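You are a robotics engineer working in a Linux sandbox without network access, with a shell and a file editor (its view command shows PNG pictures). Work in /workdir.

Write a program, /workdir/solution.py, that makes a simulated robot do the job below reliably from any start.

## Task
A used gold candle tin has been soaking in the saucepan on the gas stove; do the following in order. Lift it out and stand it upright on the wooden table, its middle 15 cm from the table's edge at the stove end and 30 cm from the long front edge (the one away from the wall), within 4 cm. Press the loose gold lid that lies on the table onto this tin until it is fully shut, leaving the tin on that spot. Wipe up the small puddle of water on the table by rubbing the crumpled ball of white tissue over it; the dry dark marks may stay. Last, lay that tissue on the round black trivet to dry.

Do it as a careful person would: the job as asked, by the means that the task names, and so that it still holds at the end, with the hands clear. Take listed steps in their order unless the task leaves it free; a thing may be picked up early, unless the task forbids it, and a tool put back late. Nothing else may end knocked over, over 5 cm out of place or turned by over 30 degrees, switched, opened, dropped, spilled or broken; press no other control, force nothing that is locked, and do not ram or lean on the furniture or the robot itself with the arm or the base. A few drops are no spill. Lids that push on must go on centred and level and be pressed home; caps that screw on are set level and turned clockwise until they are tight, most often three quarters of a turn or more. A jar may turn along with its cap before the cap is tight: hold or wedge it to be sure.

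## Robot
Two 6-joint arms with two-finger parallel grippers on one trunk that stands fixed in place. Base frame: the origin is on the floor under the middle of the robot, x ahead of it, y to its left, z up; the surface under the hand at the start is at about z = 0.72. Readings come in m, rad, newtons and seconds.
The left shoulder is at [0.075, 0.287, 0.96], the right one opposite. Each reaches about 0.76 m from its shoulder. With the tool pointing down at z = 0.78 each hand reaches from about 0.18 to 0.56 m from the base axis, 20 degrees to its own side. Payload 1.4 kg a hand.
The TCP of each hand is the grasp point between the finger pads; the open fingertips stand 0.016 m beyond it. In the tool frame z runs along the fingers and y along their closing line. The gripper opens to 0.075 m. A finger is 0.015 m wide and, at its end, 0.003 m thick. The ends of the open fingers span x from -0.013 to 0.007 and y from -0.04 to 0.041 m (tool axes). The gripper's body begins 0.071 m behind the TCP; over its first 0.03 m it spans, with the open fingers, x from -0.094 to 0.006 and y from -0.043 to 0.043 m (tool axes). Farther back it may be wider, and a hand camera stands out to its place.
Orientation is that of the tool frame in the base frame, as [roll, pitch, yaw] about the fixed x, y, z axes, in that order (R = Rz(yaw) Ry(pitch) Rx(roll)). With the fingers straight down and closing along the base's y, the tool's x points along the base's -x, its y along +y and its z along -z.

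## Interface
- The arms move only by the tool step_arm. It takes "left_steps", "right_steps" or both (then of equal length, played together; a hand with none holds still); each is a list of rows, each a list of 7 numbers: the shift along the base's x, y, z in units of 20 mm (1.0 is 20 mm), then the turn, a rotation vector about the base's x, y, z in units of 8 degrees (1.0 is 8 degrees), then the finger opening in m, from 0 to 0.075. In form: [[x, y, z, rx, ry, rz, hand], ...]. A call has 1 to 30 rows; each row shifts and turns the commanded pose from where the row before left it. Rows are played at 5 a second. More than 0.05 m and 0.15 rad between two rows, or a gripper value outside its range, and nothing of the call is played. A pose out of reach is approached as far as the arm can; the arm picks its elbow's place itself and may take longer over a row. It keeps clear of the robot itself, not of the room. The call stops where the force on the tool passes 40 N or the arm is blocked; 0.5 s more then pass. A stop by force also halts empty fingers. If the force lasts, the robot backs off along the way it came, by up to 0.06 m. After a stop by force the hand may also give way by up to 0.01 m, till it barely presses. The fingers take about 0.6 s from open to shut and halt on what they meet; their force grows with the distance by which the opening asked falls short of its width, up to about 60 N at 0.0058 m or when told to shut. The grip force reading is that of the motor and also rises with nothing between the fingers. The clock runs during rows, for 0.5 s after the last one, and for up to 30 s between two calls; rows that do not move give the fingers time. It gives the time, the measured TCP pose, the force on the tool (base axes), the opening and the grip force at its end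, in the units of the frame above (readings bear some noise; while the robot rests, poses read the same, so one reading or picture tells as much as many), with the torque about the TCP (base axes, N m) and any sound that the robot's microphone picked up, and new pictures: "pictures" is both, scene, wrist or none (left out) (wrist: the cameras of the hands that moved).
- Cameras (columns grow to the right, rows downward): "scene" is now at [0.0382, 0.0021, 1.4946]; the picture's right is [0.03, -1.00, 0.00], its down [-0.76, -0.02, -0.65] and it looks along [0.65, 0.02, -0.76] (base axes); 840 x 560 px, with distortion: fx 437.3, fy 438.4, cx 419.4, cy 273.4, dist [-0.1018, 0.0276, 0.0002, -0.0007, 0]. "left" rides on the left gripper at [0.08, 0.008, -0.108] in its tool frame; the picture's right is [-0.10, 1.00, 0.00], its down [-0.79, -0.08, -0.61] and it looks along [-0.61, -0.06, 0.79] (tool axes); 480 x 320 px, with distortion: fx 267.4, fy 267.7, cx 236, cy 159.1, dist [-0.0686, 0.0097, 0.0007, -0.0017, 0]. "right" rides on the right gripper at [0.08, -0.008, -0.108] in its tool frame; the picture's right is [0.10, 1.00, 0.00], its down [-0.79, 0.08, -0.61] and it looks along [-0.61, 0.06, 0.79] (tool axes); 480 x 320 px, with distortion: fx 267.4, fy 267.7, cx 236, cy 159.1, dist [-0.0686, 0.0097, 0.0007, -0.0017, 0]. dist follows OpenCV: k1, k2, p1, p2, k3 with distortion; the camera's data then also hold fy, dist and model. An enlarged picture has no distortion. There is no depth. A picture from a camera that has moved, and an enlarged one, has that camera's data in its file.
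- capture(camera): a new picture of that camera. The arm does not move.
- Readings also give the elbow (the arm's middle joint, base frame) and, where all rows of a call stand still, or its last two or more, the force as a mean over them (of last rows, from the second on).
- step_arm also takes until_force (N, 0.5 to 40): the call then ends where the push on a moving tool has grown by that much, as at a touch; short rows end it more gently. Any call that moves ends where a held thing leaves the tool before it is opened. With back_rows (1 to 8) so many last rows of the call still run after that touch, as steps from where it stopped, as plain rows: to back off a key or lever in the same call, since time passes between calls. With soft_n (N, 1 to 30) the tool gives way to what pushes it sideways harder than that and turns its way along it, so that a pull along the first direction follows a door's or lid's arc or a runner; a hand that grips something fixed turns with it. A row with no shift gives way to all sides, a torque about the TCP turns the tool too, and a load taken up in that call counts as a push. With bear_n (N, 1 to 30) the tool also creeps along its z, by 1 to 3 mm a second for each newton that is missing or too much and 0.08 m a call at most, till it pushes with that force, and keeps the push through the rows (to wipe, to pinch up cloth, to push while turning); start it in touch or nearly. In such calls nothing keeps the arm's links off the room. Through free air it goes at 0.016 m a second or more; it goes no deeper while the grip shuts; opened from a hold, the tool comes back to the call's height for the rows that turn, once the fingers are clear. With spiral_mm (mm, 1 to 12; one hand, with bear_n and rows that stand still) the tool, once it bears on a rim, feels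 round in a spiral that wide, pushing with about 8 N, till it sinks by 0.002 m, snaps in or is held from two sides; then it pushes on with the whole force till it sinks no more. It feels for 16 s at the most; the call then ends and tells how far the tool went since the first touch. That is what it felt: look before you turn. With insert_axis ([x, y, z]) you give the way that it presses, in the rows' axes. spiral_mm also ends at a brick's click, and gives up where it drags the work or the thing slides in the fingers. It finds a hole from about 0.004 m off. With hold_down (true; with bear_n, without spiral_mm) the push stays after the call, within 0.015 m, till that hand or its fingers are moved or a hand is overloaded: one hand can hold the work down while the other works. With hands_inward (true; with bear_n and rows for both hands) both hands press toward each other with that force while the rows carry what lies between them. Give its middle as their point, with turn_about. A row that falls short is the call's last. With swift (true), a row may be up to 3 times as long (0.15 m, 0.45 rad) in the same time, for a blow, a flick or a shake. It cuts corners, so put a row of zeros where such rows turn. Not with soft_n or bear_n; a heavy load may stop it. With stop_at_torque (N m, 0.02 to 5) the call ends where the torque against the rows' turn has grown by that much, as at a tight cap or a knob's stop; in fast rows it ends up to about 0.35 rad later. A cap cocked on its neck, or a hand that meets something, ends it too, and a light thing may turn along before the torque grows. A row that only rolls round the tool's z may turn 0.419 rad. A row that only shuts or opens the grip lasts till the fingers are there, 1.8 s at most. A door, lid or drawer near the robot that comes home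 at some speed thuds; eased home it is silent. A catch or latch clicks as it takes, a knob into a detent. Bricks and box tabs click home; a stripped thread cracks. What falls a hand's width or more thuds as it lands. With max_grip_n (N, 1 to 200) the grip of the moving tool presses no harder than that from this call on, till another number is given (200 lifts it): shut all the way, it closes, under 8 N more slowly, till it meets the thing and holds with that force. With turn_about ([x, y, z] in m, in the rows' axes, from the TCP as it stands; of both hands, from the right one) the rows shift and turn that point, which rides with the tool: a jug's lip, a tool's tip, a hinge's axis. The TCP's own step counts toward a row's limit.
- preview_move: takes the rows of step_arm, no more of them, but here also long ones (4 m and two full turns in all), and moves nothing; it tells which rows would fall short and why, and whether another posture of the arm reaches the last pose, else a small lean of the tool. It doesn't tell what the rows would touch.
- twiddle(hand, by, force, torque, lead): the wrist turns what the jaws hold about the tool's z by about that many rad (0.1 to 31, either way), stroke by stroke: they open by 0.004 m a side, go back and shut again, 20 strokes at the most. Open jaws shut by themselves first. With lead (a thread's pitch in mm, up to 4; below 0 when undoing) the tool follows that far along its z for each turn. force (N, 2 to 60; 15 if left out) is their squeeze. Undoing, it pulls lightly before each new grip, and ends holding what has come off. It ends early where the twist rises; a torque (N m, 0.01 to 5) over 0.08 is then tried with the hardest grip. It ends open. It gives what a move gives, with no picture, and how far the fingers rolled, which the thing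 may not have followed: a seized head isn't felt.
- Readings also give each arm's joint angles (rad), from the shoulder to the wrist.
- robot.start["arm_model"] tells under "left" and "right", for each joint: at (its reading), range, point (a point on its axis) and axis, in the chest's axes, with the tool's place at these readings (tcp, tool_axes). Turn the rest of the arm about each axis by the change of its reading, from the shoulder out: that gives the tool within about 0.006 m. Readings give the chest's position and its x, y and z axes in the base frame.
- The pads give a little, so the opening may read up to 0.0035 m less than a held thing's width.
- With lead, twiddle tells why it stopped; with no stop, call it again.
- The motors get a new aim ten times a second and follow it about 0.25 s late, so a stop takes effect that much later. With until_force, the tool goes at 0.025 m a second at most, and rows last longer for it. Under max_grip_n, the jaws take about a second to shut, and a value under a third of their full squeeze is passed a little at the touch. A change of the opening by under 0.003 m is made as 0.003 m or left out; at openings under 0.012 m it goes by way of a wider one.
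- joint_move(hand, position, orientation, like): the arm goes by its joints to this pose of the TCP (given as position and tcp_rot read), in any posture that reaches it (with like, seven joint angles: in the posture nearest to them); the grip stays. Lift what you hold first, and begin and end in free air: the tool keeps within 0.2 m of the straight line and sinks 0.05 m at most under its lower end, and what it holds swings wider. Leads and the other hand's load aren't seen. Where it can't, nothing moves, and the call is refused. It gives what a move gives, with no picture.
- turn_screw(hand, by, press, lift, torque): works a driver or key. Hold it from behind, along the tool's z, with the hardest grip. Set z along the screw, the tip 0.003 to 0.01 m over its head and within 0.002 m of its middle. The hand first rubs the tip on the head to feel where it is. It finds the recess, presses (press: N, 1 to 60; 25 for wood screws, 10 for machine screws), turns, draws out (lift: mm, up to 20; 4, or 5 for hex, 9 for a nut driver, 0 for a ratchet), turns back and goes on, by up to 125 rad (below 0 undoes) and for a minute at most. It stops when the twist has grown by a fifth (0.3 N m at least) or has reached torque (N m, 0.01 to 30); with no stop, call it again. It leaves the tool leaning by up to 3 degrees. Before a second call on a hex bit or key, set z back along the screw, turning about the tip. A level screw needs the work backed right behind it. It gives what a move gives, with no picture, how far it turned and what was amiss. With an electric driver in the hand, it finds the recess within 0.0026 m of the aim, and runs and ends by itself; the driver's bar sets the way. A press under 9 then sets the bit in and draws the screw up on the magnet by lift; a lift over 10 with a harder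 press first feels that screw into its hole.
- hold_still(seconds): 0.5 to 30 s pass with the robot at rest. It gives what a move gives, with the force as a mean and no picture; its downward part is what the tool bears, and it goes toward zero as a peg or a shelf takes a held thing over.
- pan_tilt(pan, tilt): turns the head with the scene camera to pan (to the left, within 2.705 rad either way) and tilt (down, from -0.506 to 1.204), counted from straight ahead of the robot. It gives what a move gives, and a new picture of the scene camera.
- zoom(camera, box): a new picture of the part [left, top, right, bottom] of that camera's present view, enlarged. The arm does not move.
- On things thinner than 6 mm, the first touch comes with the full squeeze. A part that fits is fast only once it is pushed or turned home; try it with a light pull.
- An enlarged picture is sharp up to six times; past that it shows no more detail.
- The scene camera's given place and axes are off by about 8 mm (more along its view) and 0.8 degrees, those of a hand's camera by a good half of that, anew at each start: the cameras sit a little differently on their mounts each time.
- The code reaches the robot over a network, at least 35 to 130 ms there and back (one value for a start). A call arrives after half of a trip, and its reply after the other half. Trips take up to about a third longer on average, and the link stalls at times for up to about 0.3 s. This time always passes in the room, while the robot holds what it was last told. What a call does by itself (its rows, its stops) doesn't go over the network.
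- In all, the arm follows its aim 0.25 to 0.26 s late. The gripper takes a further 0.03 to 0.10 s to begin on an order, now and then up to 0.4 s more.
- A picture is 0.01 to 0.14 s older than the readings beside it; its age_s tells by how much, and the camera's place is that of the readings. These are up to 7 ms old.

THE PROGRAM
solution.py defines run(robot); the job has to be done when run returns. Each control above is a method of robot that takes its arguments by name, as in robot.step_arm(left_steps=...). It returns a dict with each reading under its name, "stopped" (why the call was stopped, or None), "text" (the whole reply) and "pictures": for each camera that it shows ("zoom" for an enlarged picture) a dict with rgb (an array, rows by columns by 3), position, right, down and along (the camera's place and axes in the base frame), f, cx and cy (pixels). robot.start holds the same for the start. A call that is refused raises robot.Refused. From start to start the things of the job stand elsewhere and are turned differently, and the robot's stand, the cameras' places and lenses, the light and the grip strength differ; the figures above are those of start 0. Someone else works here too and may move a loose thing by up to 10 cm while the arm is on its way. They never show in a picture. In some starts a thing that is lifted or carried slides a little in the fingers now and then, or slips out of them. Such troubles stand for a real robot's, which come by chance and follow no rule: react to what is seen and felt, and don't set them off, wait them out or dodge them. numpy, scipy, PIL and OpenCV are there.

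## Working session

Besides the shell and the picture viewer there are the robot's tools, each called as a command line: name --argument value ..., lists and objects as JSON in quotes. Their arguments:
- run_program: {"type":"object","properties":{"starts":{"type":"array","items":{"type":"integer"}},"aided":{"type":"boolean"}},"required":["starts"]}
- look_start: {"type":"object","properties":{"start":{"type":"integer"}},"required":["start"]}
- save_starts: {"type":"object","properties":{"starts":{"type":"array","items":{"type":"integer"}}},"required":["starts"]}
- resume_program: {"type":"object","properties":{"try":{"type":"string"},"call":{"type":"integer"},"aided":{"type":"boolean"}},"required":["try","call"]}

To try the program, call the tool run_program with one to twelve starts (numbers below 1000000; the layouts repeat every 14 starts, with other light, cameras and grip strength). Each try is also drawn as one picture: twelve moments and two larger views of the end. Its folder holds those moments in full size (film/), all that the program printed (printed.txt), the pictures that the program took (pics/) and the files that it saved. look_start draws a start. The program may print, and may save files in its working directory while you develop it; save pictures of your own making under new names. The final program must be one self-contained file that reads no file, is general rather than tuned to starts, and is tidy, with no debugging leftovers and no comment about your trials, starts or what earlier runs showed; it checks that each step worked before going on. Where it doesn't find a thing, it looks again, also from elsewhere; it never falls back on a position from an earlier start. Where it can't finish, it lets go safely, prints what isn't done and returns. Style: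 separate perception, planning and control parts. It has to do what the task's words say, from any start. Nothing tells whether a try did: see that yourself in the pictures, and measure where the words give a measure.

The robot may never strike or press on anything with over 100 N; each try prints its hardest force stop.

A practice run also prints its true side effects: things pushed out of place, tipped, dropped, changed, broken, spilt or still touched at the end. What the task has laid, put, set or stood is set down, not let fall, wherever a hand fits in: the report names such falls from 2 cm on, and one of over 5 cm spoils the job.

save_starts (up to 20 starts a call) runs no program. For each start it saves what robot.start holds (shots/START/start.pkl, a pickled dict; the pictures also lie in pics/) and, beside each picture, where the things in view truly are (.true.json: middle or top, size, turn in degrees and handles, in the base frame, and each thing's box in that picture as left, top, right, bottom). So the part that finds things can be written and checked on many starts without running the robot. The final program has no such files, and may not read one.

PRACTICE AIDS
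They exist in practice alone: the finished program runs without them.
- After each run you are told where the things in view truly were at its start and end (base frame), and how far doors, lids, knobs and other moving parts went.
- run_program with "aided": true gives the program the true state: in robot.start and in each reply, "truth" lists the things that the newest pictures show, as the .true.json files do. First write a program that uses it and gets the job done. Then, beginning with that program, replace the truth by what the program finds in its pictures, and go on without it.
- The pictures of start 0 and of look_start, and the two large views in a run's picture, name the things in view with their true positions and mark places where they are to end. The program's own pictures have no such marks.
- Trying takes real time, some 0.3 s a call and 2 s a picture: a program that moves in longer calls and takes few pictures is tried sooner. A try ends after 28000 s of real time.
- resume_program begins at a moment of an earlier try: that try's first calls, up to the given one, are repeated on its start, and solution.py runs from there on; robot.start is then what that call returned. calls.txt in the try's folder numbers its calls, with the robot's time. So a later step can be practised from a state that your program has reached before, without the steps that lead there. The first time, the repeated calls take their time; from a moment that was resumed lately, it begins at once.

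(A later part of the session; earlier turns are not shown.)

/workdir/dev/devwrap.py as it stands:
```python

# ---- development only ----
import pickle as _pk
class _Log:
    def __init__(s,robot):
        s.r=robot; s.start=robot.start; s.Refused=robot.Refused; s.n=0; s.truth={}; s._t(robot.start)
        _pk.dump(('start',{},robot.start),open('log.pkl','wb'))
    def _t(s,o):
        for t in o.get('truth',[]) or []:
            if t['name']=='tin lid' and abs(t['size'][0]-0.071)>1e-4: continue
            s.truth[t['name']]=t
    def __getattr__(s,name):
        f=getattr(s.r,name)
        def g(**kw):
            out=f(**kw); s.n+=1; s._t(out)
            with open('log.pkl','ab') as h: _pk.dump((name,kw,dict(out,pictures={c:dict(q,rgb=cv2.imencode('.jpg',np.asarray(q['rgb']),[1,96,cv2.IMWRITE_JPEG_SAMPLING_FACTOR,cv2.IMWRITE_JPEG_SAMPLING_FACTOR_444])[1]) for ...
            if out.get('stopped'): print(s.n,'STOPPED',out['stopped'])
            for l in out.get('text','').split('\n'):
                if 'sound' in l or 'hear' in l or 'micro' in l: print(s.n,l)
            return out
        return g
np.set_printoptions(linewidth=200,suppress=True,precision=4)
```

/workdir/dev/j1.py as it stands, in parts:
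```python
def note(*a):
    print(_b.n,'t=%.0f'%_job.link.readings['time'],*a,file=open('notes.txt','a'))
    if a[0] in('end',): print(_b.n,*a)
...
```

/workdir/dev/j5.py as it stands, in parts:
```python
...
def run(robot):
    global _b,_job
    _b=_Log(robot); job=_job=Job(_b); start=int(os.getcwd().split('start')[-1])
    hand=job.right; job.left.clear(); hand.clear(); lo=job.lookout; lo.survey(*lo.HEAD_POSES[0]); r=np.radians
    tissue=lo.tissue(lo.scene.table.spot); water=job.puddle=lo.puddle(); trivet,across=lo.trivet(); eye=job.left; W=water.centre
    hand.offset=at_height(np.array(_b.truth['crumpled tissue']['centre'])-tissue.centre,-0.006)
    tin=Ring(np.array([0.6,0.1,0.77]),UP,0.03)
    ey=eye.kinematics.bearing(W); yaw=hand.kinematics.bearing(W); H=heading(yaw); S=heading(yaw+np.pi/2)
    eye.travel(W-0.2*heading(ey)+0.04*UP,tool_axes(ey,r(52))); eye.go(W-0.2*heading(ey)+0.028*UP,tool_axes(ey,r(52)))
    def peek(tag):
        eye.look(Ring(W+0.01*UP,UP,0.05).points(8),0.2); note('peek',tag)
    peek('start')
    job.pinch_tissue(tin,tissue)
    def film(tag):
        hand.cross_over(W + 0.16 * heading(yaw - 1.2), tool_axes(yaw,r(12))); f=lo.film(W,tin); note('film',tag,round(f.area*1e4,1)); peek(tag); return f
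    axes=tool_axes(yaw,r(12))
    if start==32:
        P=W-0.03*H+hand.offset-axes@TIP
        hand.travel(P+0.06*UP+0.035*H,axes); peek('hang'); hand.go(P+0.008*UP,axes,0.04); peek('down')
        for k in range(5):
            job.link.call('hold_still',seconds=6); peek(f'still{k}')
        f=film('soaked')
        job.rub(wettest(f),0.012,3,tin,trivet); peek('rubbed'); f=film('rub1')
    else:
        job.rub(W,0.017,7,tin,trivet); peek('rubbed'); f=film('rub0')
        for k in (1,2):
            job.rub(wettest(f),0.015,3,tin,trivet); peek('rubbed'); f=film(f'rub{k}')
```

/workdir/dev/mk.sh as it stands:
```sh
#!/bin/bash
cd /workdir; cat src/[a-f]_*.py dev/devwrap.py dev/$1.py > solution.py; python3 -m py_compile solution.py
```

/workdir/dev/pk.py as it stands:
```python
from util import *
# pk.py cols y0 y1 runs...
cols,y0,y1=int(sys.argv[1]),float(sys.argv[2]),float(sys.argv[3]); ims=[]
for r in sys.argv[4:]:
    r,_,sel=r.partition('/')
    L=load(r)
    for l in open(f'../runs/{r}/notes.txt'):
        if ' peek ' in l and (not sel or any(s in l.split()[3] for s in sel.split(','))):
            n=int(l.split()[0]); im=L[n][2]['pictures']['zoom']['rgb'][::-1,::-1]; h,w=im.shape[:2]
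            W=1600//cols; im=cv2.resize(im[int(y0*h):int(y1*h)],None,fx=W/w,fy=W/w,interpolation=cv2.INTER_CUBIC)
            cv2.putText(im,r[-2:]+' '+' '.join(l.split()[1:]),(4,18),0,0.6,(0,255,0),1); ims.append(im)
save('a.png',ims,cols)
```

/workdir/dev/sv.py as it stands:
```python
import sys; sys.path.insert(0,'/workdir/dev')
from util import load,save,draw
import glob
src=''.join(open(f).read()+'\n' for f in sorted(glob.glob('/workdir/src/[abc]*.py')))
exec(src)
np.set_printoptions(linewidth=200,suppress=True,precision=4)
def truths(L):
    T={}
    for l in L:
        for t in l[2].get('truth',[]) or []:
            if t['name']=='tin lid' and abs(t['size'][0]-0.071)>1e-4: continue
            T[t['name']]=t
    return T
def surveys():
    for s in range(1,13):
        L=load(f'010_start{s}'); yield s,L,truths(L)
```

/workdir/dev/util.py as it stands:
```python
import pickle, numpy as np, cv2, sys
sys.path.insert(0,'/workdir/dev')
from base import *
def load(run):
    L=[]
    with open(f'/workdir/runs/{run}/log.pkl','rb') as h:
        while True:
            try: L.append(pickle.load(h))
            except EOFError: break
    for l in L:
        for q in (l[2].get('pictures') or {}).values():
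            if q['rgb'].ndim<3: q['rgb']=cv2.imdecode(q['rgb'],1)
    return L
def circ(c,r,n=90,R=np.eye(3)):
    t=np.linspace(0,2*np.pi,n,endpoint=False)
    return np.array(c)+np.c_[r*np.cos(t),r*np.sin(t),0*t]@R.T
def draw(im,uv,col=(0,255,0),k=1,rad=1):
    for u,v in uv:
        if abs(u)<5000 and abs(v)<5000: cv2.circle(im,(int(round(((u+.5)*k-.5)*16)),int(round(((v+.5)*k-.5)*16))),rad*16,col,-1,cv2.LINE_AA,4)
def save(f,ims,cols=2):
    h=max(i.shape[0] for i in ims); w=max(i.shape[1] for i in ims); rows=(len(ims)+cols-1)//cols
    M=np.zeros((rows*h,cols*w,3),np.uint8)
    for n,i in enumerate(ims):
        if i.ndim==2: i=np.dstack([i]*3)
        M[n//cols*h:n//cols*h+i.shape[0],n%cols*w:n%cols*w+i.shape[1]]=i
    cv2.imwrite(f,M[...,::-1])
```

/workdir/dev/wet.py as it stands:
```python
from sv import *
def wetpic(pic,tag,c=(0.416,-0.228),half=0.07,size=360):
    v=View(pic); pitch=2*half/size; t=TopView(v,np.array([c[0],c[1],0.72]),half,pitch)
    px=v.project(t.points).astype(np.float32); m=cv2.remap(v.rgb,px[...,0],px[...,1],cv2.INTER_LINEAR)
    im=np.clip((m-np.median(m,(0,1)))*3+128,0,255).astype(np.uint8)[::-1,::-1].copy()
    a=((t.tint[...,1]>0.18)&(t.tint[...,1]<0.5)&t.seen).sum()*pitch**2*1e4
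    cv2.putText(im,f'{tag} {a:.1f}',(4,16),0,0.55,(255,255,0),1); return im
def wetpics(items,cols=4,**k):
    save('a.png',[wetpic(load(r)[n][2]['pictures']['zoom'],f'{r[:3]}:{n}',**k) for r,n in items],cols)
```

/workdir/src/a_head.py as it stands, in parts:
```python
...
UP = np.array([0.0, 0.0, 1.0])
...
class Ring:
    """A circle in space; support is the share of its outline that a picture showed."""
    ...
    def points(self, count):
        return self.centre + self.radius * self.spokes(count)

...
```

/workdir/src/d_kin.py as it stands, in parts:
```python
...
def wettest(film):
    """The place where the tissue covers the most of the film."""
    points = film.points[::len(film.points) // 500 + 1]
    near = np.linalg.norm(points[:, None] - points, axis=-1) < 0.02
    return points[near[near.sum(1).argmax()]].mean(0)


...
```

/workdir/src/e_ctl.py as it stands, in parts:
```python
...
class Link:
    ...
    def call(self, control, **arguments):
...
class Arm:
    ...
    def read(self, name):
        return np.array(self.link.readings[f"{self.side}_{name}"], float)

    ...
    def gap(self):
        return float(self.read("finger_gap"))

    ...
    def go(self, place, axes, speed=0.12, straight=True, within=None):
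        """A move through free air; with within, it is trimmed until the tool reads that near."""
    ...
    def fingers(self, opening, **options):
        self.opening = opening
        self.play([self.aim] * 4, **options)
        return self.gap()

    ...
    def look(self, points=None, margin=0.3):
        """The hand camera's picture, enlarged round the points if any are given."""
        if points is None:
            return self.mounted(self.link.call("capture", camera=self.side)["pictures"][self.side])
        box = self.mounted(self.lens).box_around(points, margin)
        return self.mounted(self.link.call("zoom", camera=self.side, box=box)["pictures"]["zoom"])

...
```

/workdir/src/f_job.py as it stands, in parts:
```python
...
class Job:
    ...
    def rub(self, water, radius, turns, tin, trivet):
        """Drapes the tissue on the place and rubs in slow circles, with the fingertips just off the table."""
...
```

View /workdir/dev/a.png

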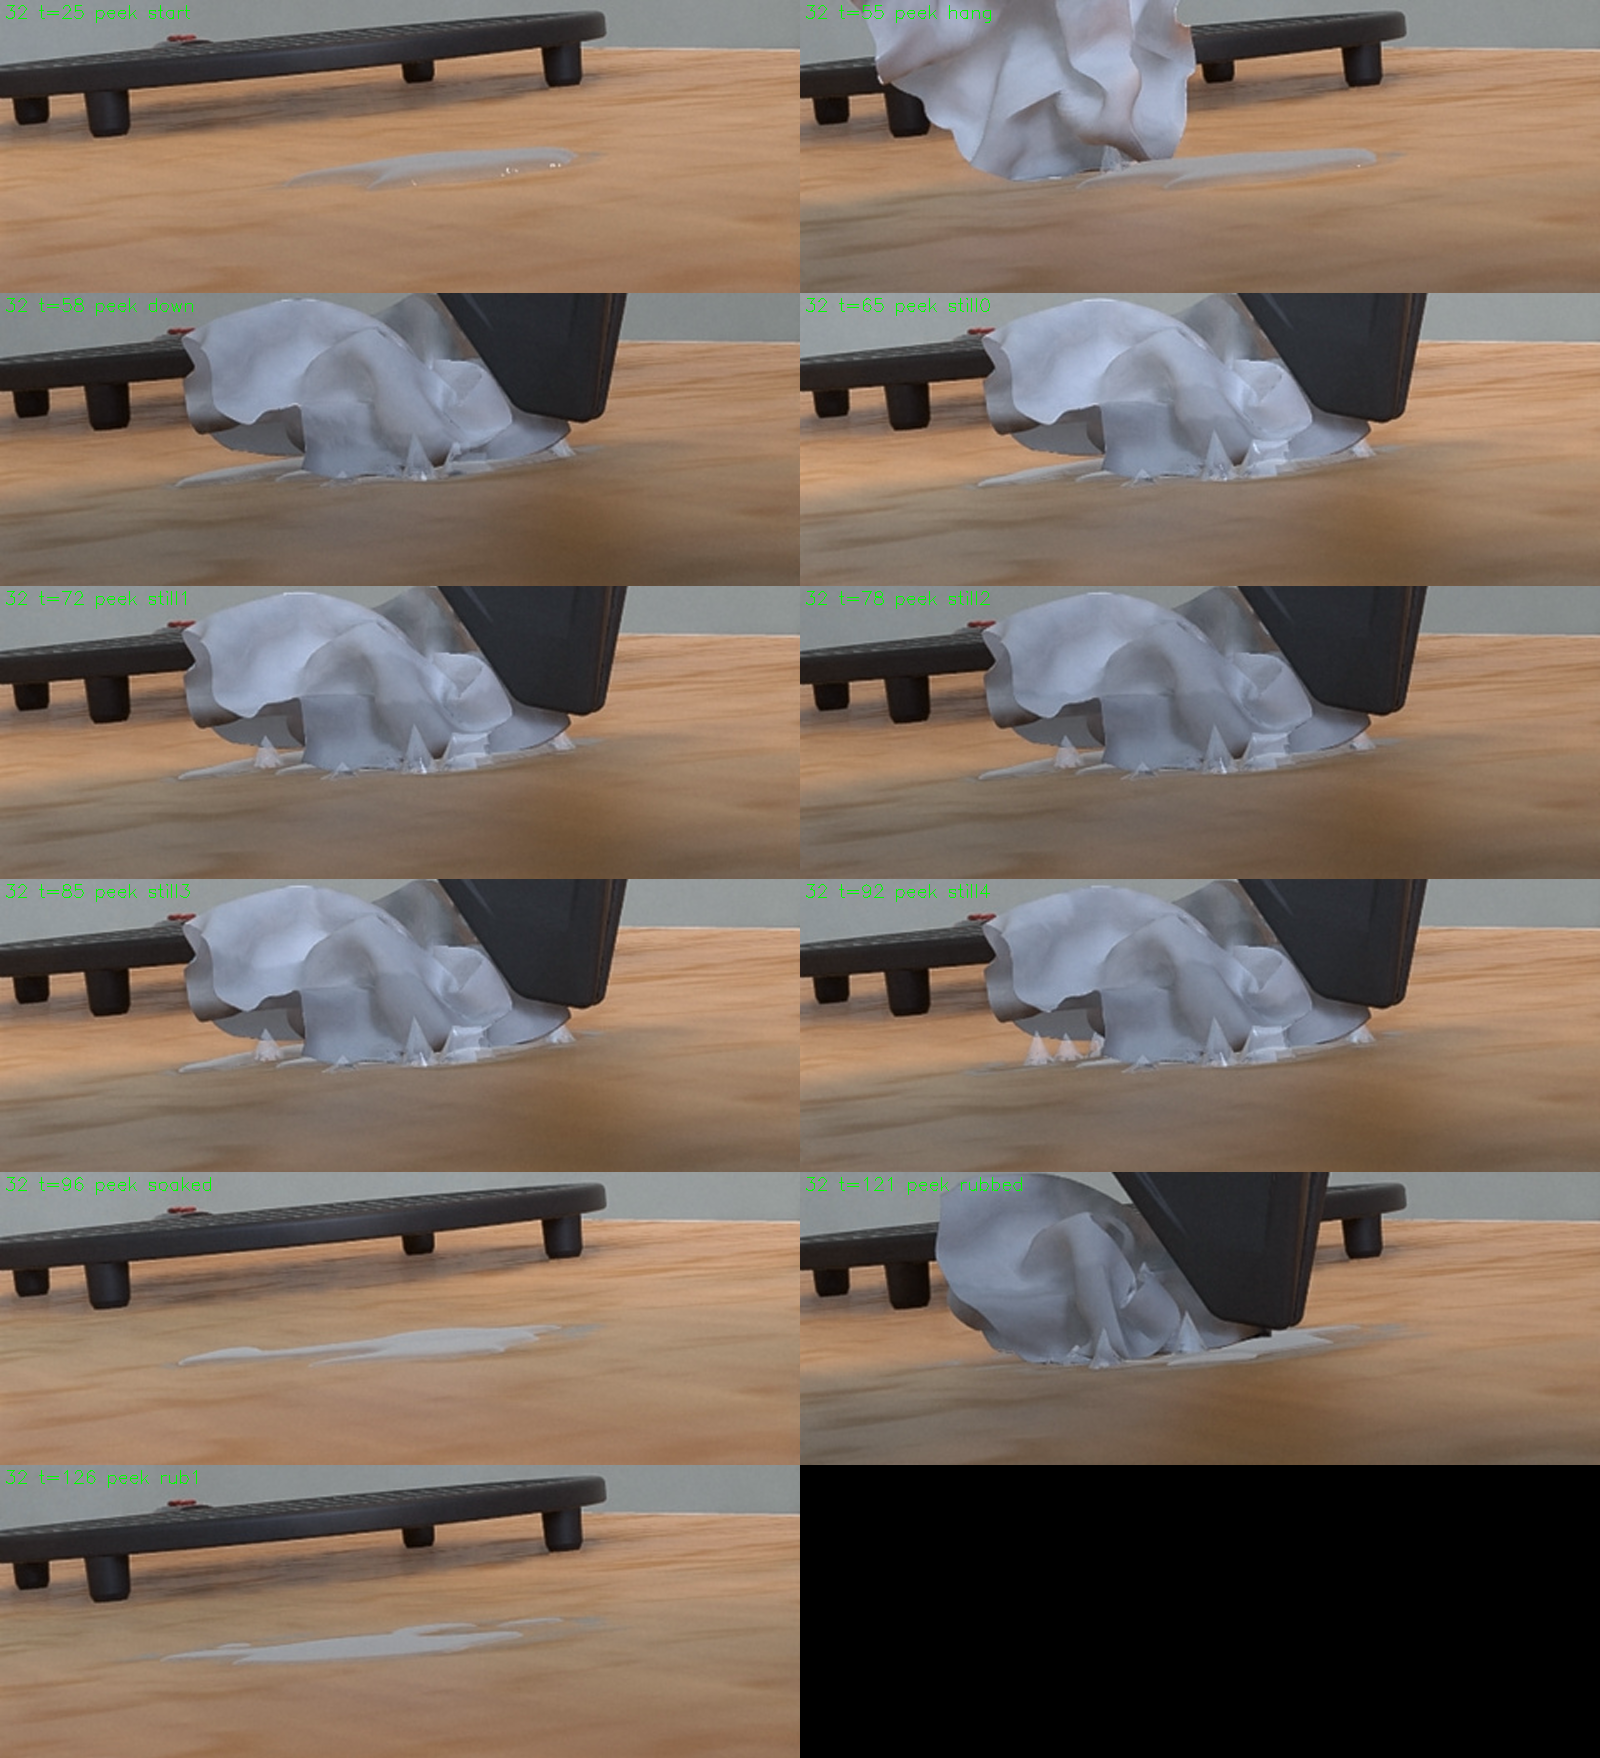

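```bash
cd /workdir/dev && python3 pk.py 1 0.28 0.46 031_start32/start,soaked,rub1 && cp a.png b.png && python3 pk.py 2 0.2 0.9 031_start18
```

```text
(no output)
```

View /workdir/dev/b.png

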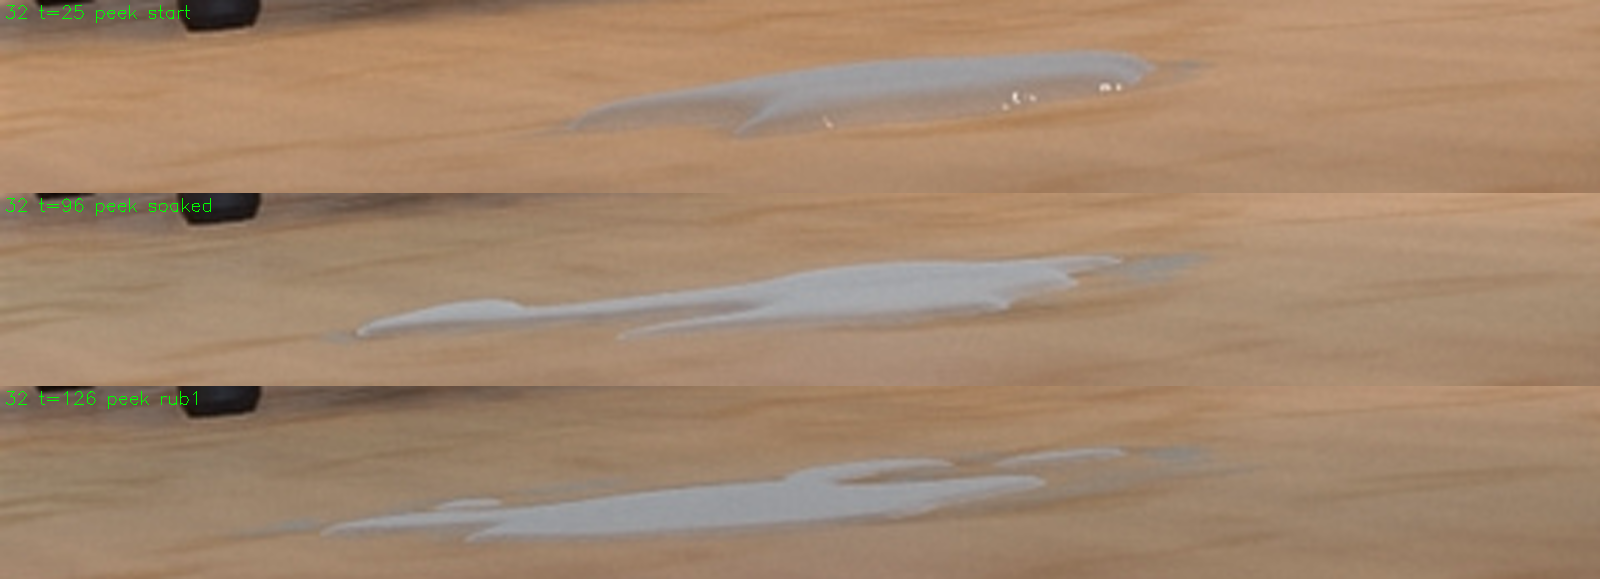

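View /workdir/dev/a.png

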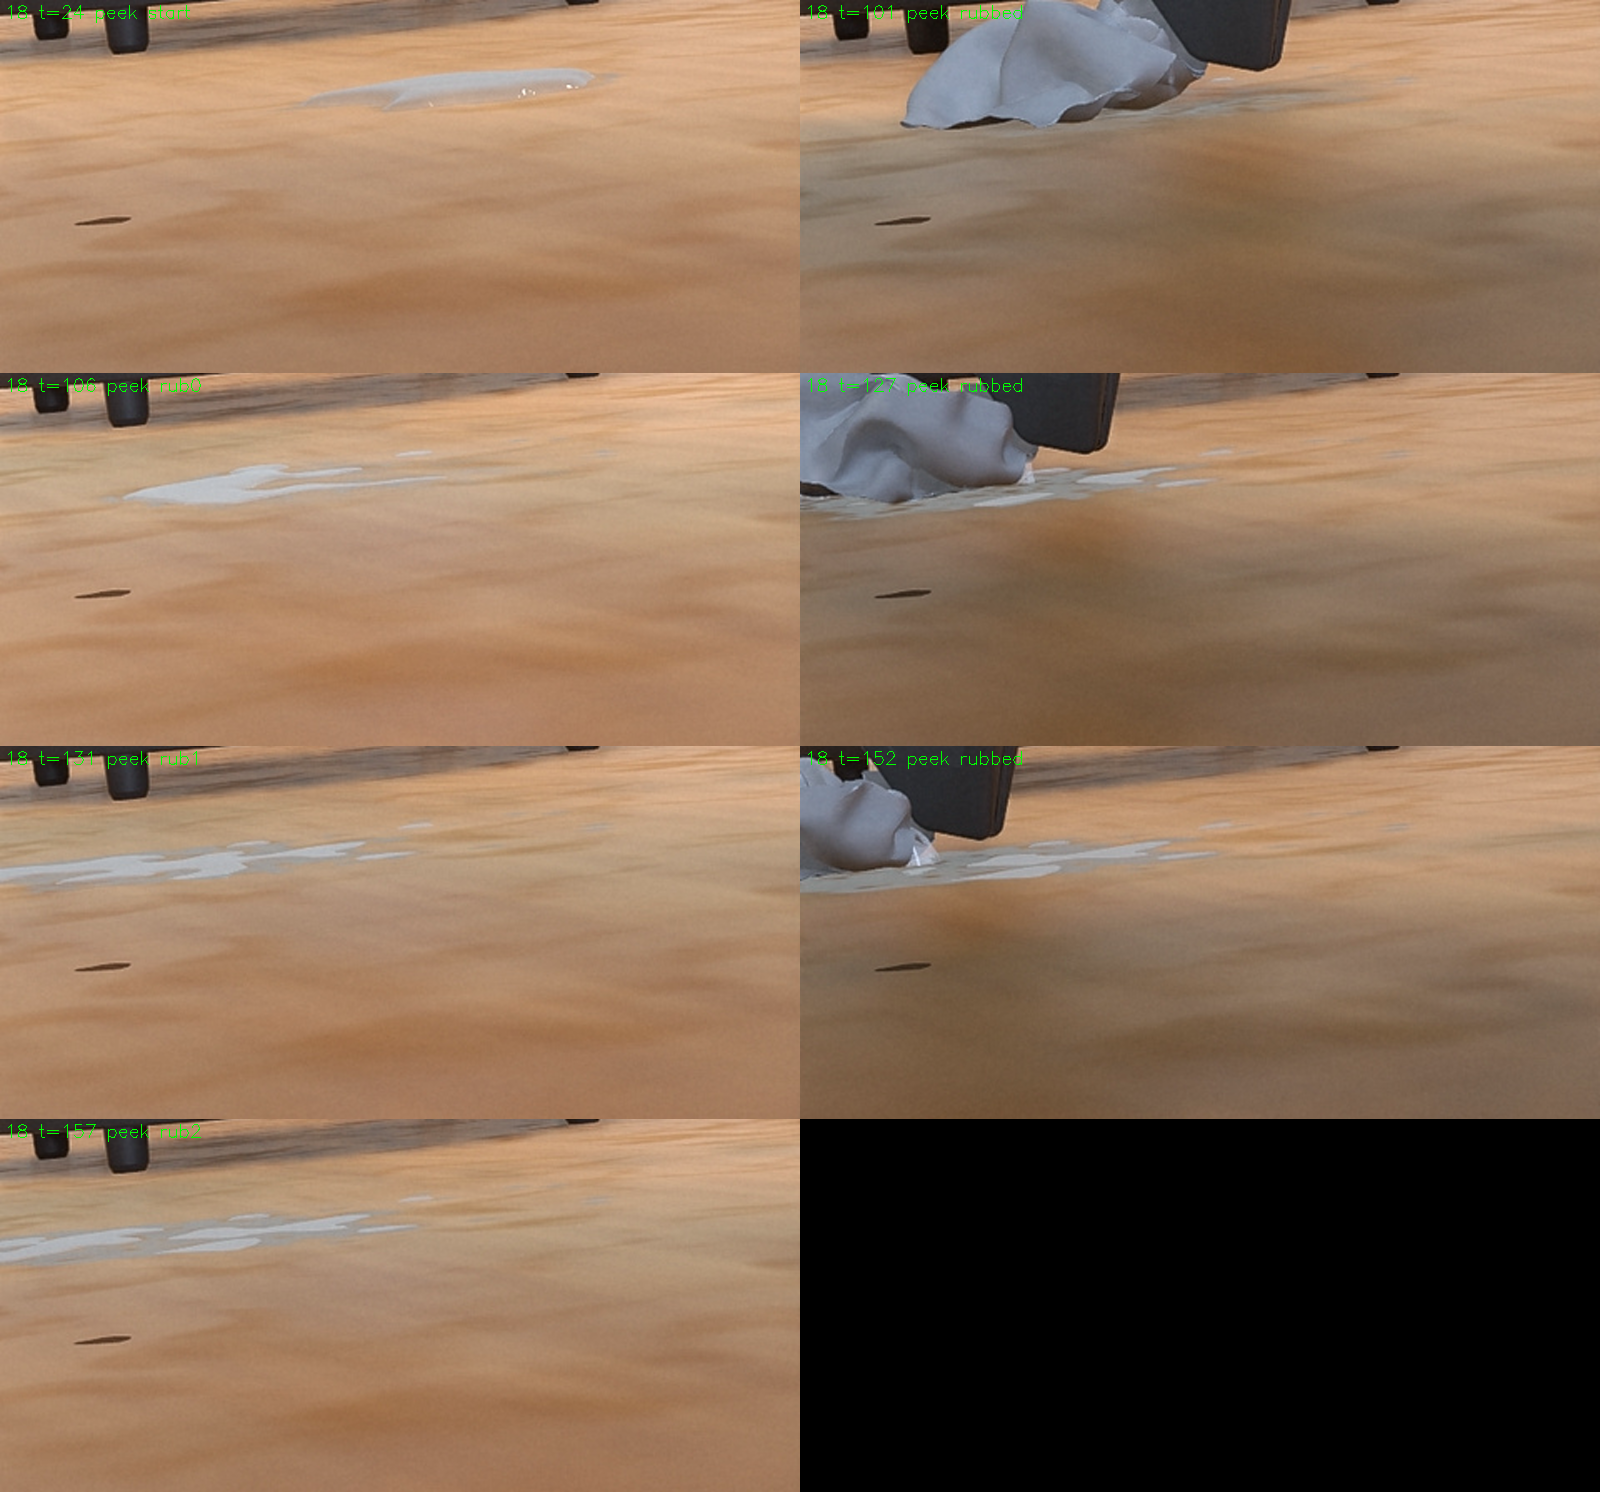

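```bash
cd /workdir && python3 - <<'EOF'
s=open('dev/j5.py').read()
i=s.index("    if start==32:")
s=s[:i]+'''    if start==32:
        note('gap',hand.fingers(0.0,max_grip_n=2),hand.read('grip_force'))
        job.rub(W,0.017,7,tin,trivet); peek('rubbed'); note('gap',hand.gap(),hand.read('grip_force')); f=film('rub0')
        if f.area>0:
            job.rub(wettest(f),0.015,3,tin,trivet); peek('rubbed'); f=film('rub1')
        P=W+hand.offset-0.03*H+0.03*S+0.11*UP
        hand.go(P,axes); eye.look(Ring(W+0.03*UP,UP,0.08).points(8),0.2); note('peek','hang'); note('gap',hand.fingers(0.0,max_grip_n=200),hand.read('grip_force'))
        job.link.call('hold_still',seconds=8); peek('squeezed'); film('squeezed')
    else:
        job.rub(W,0.017,7,tin,trivet); peek('rubbed')
        hand.fingers(0.02); peek('opened')
        for k in range(3):
            job.link.call('hold_still',seconds=10); peek(f'still{k}'); hand.look()
        note('gap',hand.fingers(0.0,max_grip_n=2),hand.fingers(0.0),hand.read('grip_force')); peek('shut')
        film('after')
'''
open('dev/j5.py','w').write(s)
EOF
dev/mk.sh j5
```

```text
(no output)
```

run_program --starts '[32,18]' --aided true

```text
start 32: the program ran to its end; ended at 149 s after 74 calls; force stops 0; side effects: tissue wad is still touched; picture: runs/032_start32/film.png
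truly, at the start (base frame, m): used tin middle [0.389, 0.233, 0.775], turned -45.0 degrees; table middle top [0.601, -0.177, 0.72], turned -45.0 degrees; crumpled tissue middle [0.658, -0.157, 0.729], its own corners [[0.613, -0.15, 0.726], [0.663, -0.19, 0.72], [0.699, -0.158, 0.72], [0.656, -0.124, 0.721]], 61% lying open; trivet top [0.6, -0.442, 0.738], turned -18.0 degrees; saucepan middle [0.431, 0.176, 0.785], turned -57.0 degrees; gas knob middle [0.272, 0.213, 0.644], turned to -0.0 degrees (shut 0.0, open -120.0); tin lid middle [0.58, -0.042, 0.726], turned -45.0 degrees
truly, at the end (base frame, m): used tin middle [0.389, 0.233, 0.775], turned -45.0 degrees; table middle top [0.601, -0.177, 0.72], turned -45.0 degrees; crumpled tissue middle [0.511, -0.357, 0.8], its own corners [[0.506, -0.357, 0.842], [0.492, -0.356, 0.784], [0.514, -0.357, 0.775], [0.53, -0.335, 0.801]], 17% lying open; trivet top [0.6, -0.442, 0.738], turned -18.0 degrees; trivet middle [0.6, -0.442, 0.729], turned -18.0 degrees; tin lid middle [0.58, -0.042, 0.726], turned -45.0 degrees; gas knob middle [0.272, 0.213, 0.644], turned to -0.0 degrees (shut 0.0, open -120.0); saucepan middle [0.431, 0.176, 0.785], turned -57.0 degrees; lighter middle [0.69, -0.062, 0.726], turned -15.0 degrees; scale power button middle [0.842, -0.195, 0.744], slid to -0.0 (shut 0.0, open 0.001); pen cap middle [0.623, 0.198, 0.724], turned -108.0 degrees; scale tare button middle [0.855, -0.206, 0.744], slid to -0.0 (shut 0.0, open 0.001); candle tin middle [0.701, 0.035, 0.738], turned -43.0 degrees; tin lid middle [0.701, 0.035, 0.751], turned -43.0 degrees; candle tin middle [0.704, 0.103, 0.747], turned -51.0 degrees; thermometer power button middle [0.793, -0.651, 0.738], slid to -0.0 (shut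 0.0, open 0.001)
truly, parts that move: gas knob turns from 0 (shut) to -120 (open) degrees: -0 at the start, -0 to -0 on the way, -0 at the end; scale power button slides from 0 (shut) to 1 (open) mm: -0 at the start, -0 to -0 on the way, -0 at the end; scale tare button slides from 0 (shut) to 1 (open) mm: -0 at the start, -0 to -0 on the way, -0 at the end; lighter button slides from 0 (shut) to 4 (open) mm: -0 at the start, -0 to -0 on the way, -0 at the end; thermometer power button slides from 0 (shut) to 1 (open) mm: -0 at the start, -0 to -0 on the way, -0 at the end

start 18: the program ran to its end; ended at 145 s after 64 calls; force stops 0; side effects: tissue wad is still touched; picture: runs/032_start18/film.png
truly, at the start (base frame, m): used tin middle [0.389, 0.234, 0.775], turned -45.0 degrees; table middle top [0.601, -0.177, 0.72], turned -45.0 degrees; crumpled tissue middle [0.658, -0.156, 0.729], its own corners [[0.613, -0.15, 0.726], [0.663, -0.19, 0.72], [0.699, -0.158, 0.72], [0.656, -0.124, 0.721]], 61% lying open; trivet top [0.601, -0.442, 0.738], turned -17.0 degrees; saucepan middle [0.431, 0.176, 0.785], turned -57.0 degrees; gas knob middle [0.272, 0.213, 0.644], turned to -0.0 degrees (shut 0.0, open -120.0); tin lid middle [0.58, -0.042, 0.726], turned -45.0 degrees; pen cap middle [0.623, 0.198, 0.724], turned -108.0 degrees; bottle cap middle [0.691, 0.158, 0.772], turned -37.0 degrees; tin lid middle [0.677, 0.226, 0.769], turned -47.0 degrees; tin lid middle [0.704, 0.104, 0.769], turned -51.0 degrees; fineliner pen middle [0.66, 0.188, 0.724], turned -108.0 degrees; oil bottle middle [0.691, 0.158, 0.749], turned -37.0 degrees; candle tin middle [0.677, 0.226, 0.747], turned -47.0 degrees; tin lid middle [0.701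, 0.036, 0.751], turned -43.0 degrees; bottle cap middle [0.716, 0.165, 0.772], turned 75.0 degrees
truly, at the end (base frame, m): used tin middle [0.389, 0.234, 0.775], turned -45.0 degrees; table middle top [0.601, -0.177, 0.72], turned -45.0 degrees; crumpled tissue middle [0.517, -0.338, 0.818], its own corners [[0.508, -0.339, 0.845], [0.507, -0.355, 0.819], [0.523, -0.343, 0.784], [0.509, -0.312, 0.823]], 22% lying open; trivet top [0.601, -0.442, 0.738], turned -17.0 degrees; trivet middle [0.601, -0.442, 0.729], turned -17.0 degrees; gas knob middle [0.272, 0.213, 0.644], turned to -0.0 degrees (shut 0.0, open -120.0); saucepan middle [0.431, 0.176, 0.785], turned -57.0 degrees; tin lid middle [0.58, -0.042, 0.726], turned -45.0 degrees; lighter middle [0.69, -0.062, 0.726], turned -15.0 degrees; scale power button middle [0.842, -0.195, 0.744], slid to -0.0 (shut 0.0, open 0.001); scale tare button middle [0.855, -0.205, 0.744], slid to -0.0 (shut 0.0, open 0.001); pen cap middle [0.623, 0.198, 0.724], turned -108.0 degrees; scale light button middle [0.869, -0.216, 0.744], slid to -0.0 (shut 0.0, open 0.001); candle tin middle [0.701, 0.036, 0.738], turned -43.0 degrees; tin lid middle [0.701, 0.036, 0.751], turned -43.0 degrees; candle tin middle [0.704, 0.104, 0.747], turned -51.0 degrees
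truly, parts that move: gas knob turns from 0 (shut) to -120 (open) degrees: -0 at the start, -0 to -0 on the way, -0 at the end; scale power button slides from 0 (shut) to 1 (open) mm: -0 at the start, -0 to -0 on the way, -0 at the end; scale tare button slides from 0 (shut) to 1 (open) mm: -0 at the start, -0 to -0 on the way, -0 at the end; lighter button slides from 0 (shut) to 4 (open) mm: -0 at the start, -0 to -0 on the way, -0 at the end; scale light button slides from 0 (shut) to 1 (open) mm: -0 at the start, -0 to -0 on the way, -0 at the end
```

```bash
cd /workdir/dev; grep -h -E "film|gap|pinched" ../runs/032_*/notes.txt; python3 pk.py 2 0.05 0.6 032_start32 032_start18
```

```text
26 t=49   pinched [ 0.6345 -0.1634  0.7327] [ 6.7  2.4 -8.5] 0.0016
59 t=140 gap 0.0018 0.0018 5.3
63 t=144 film after 6.0
26 t=49   pinched [ 0.6277 -0.1579  0.7328] [ 2.4  1.3 -8.4] 0.0015
28 t=52 gap 0.0019 5.1
47 t=102 gap 0.0019 5.2
50 t=106 film rub0 14.2
64 t=132 film rub1 13.2
68 t=137 gap 0.0011 52.0
73 t=148 film squeezed 13.2
```

View /workdir/dev/a.png

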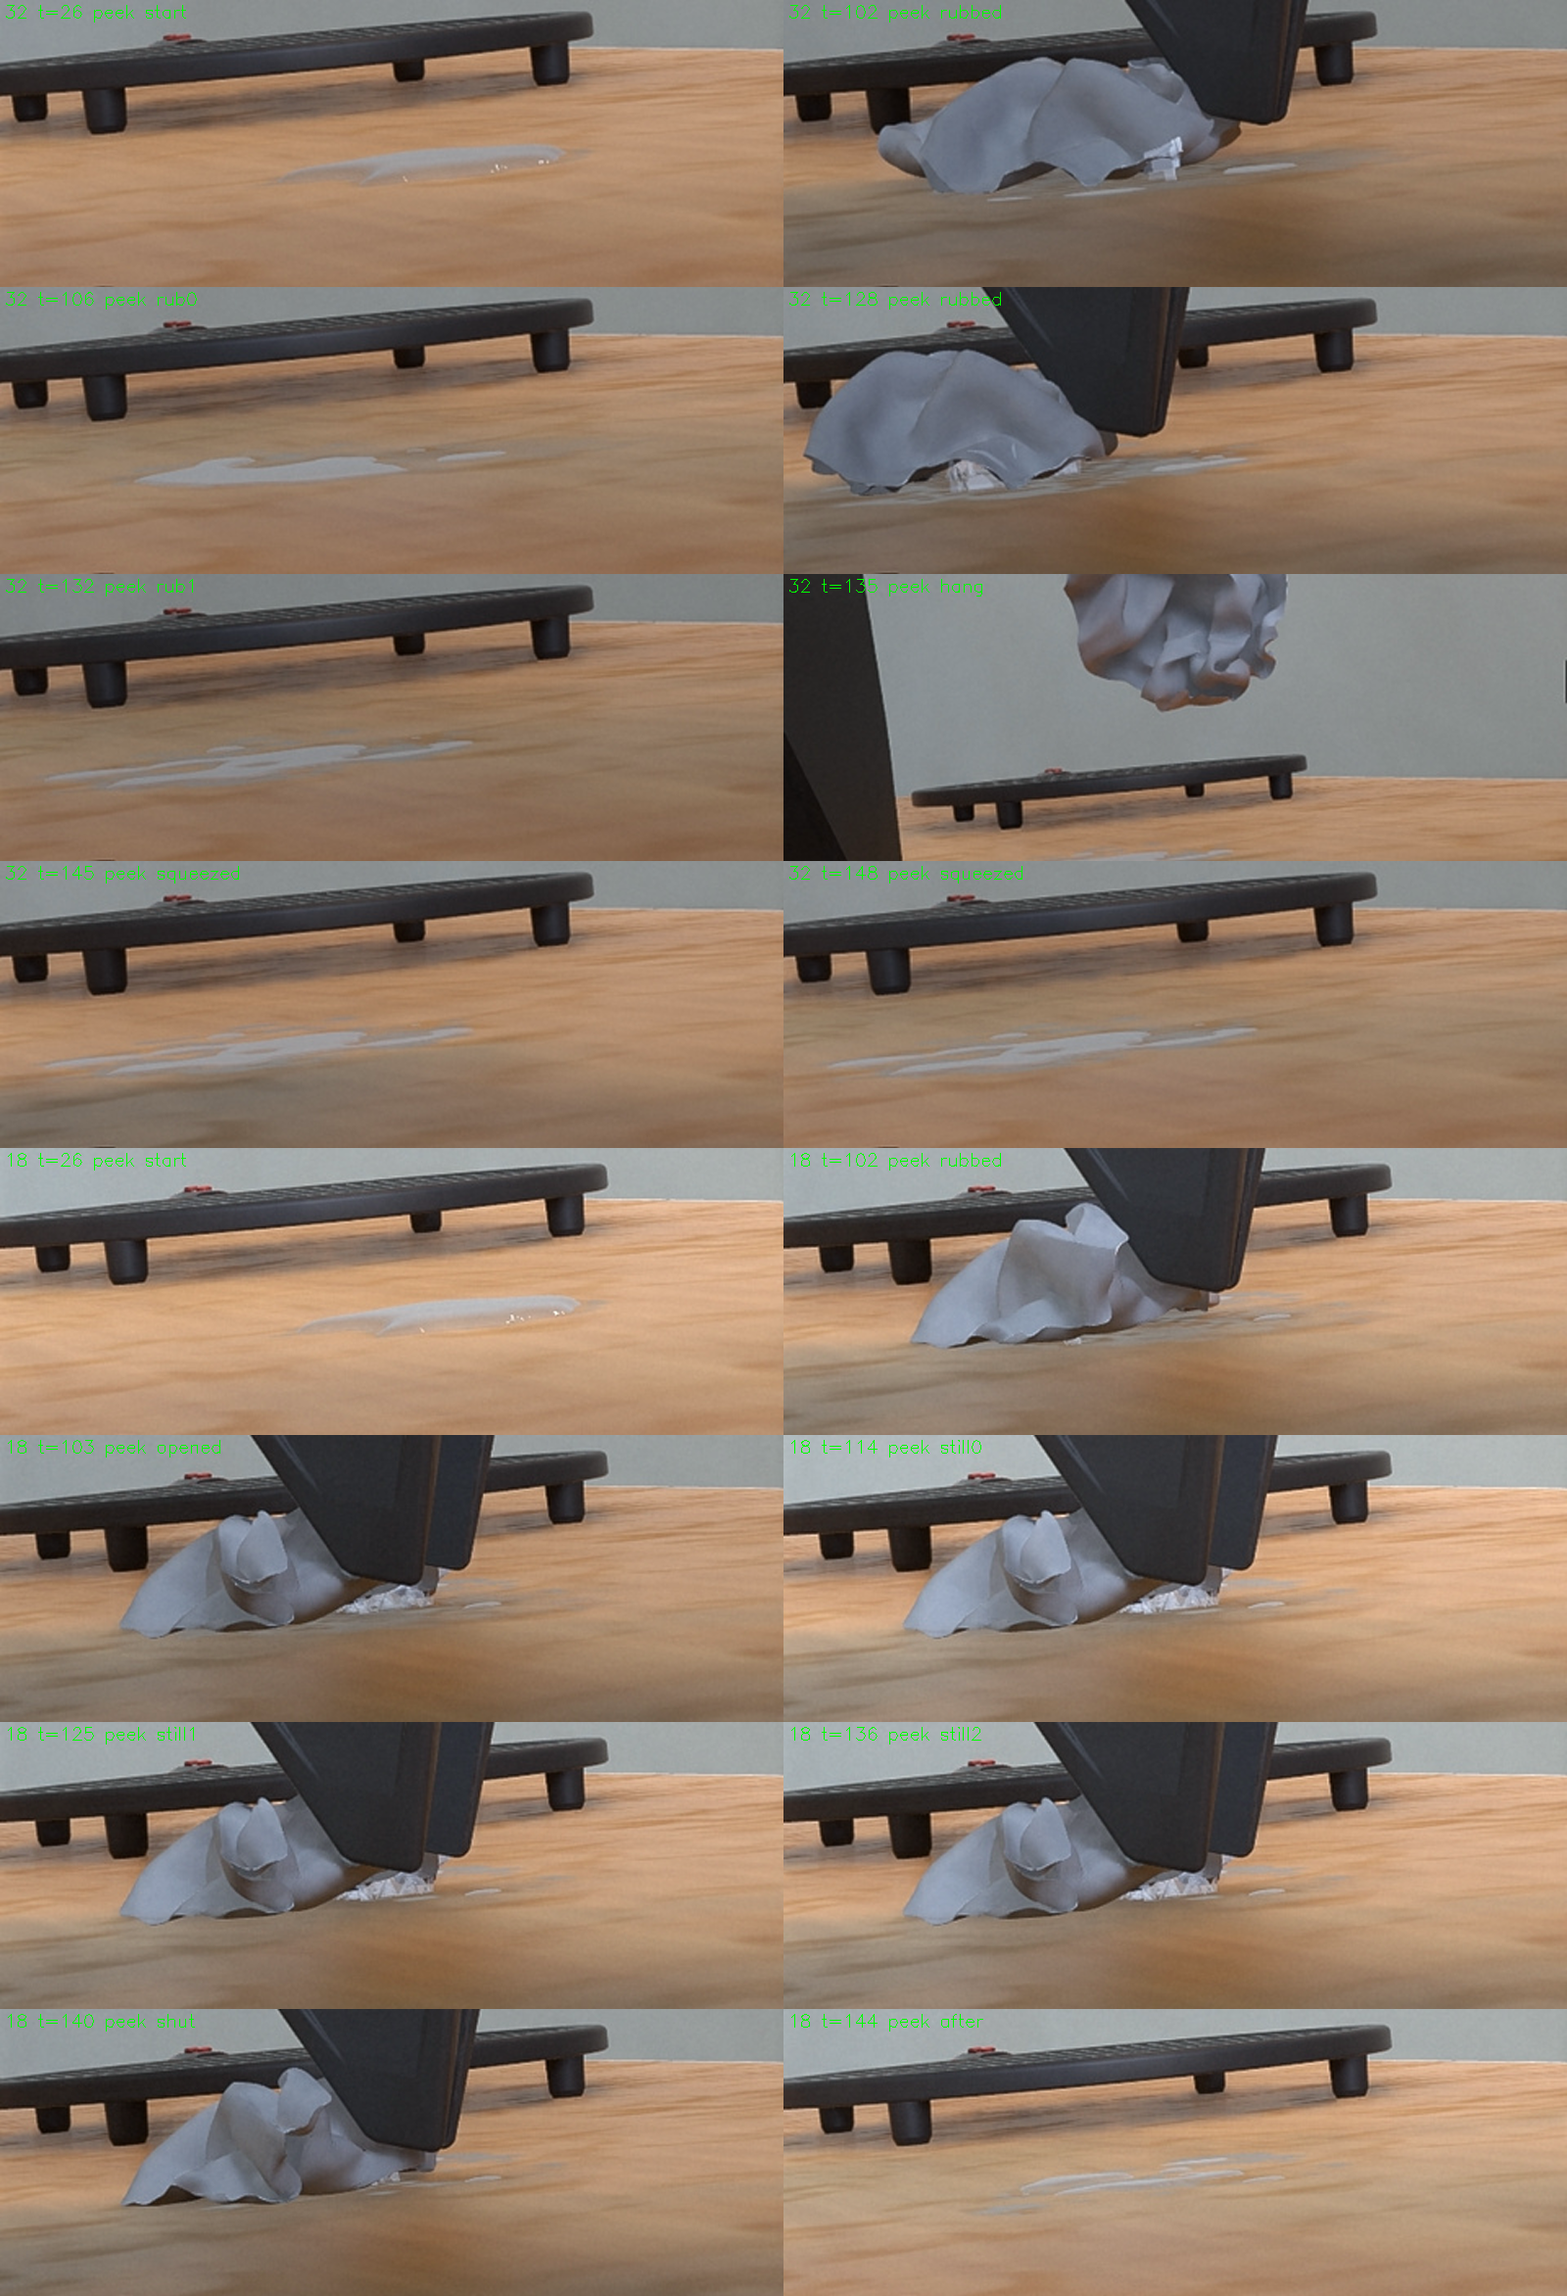

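```bash
cd /workdir/dev && cat > t8.py <<'EOF'
from wet import *
ims=[]
for r,ns in (('031_start18',(49,63,77)),('032_start32',(50,64)),('032_start18',(63,))):
    L=load(r)
    ims+=[wetpic(L[n][2]['pictures']['zoom'],f'{r[:3]} {r[-2:]} {n}',c=(0.43,-0.22),half=0.08,size=400) for n in ns]
ims+=[cv2.resize(L[n][2]['pictures']['right']['rgb'][::-1,::-1],(400,267)) for n in range(40,60) if 'right' in (L[n][2].get('pictures') or {})][-2:]
save('a.png',ims,4)
EOF
python3 t8.py; cat ../runs/032_start18/notes.txt; tail -5 ../runs/032_start18/calls.txt
```

```text
12 t=26 peek start
12 t=26 plan [34.     15.4265] edge [-0.0275 -0.0076 -0.    ] offset [ 0.0204 -0.0153 -0.006 ]
15 t=32   tissue seen [-5. -1.]
17 t=34   tissue seen [-4.1 -0.4]
26 t=49   pinched [ 0.6345 -0.1634  0.7327] [ 6.7  2.4 -8.5] 0.0016
37 t=65   rub [0. 0. 0.] aside -19 offset [ 0.0204 -0.0153 -0.0021]
38 t=65     tissue-tcp [ 32. -14.  -6.] -aim [  6. -14.  11.] open 0.45 z 0.735 0.0016
45 t=102     tissue-tcp [ 24.  -7. -12.] -aim [15.  7.  9.] open 0.38 z 0.7392 0.0016
46 t=102 peek rubbed
48 t=103 peek opened
50 t=114 peek still0
53 t=125 peek still1
56 t=136 peek still2
59 t=140 gap 0.0018 0.0018 5.3
60 t=140 peek shut
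63 t=144 film after 6.0
64 t=144 peek after
60 140.1 s zoom
61 142.3 s step_arm
62 144.1 s step_arm
63 144.2 s zoom
64 144.5 s zoom
```

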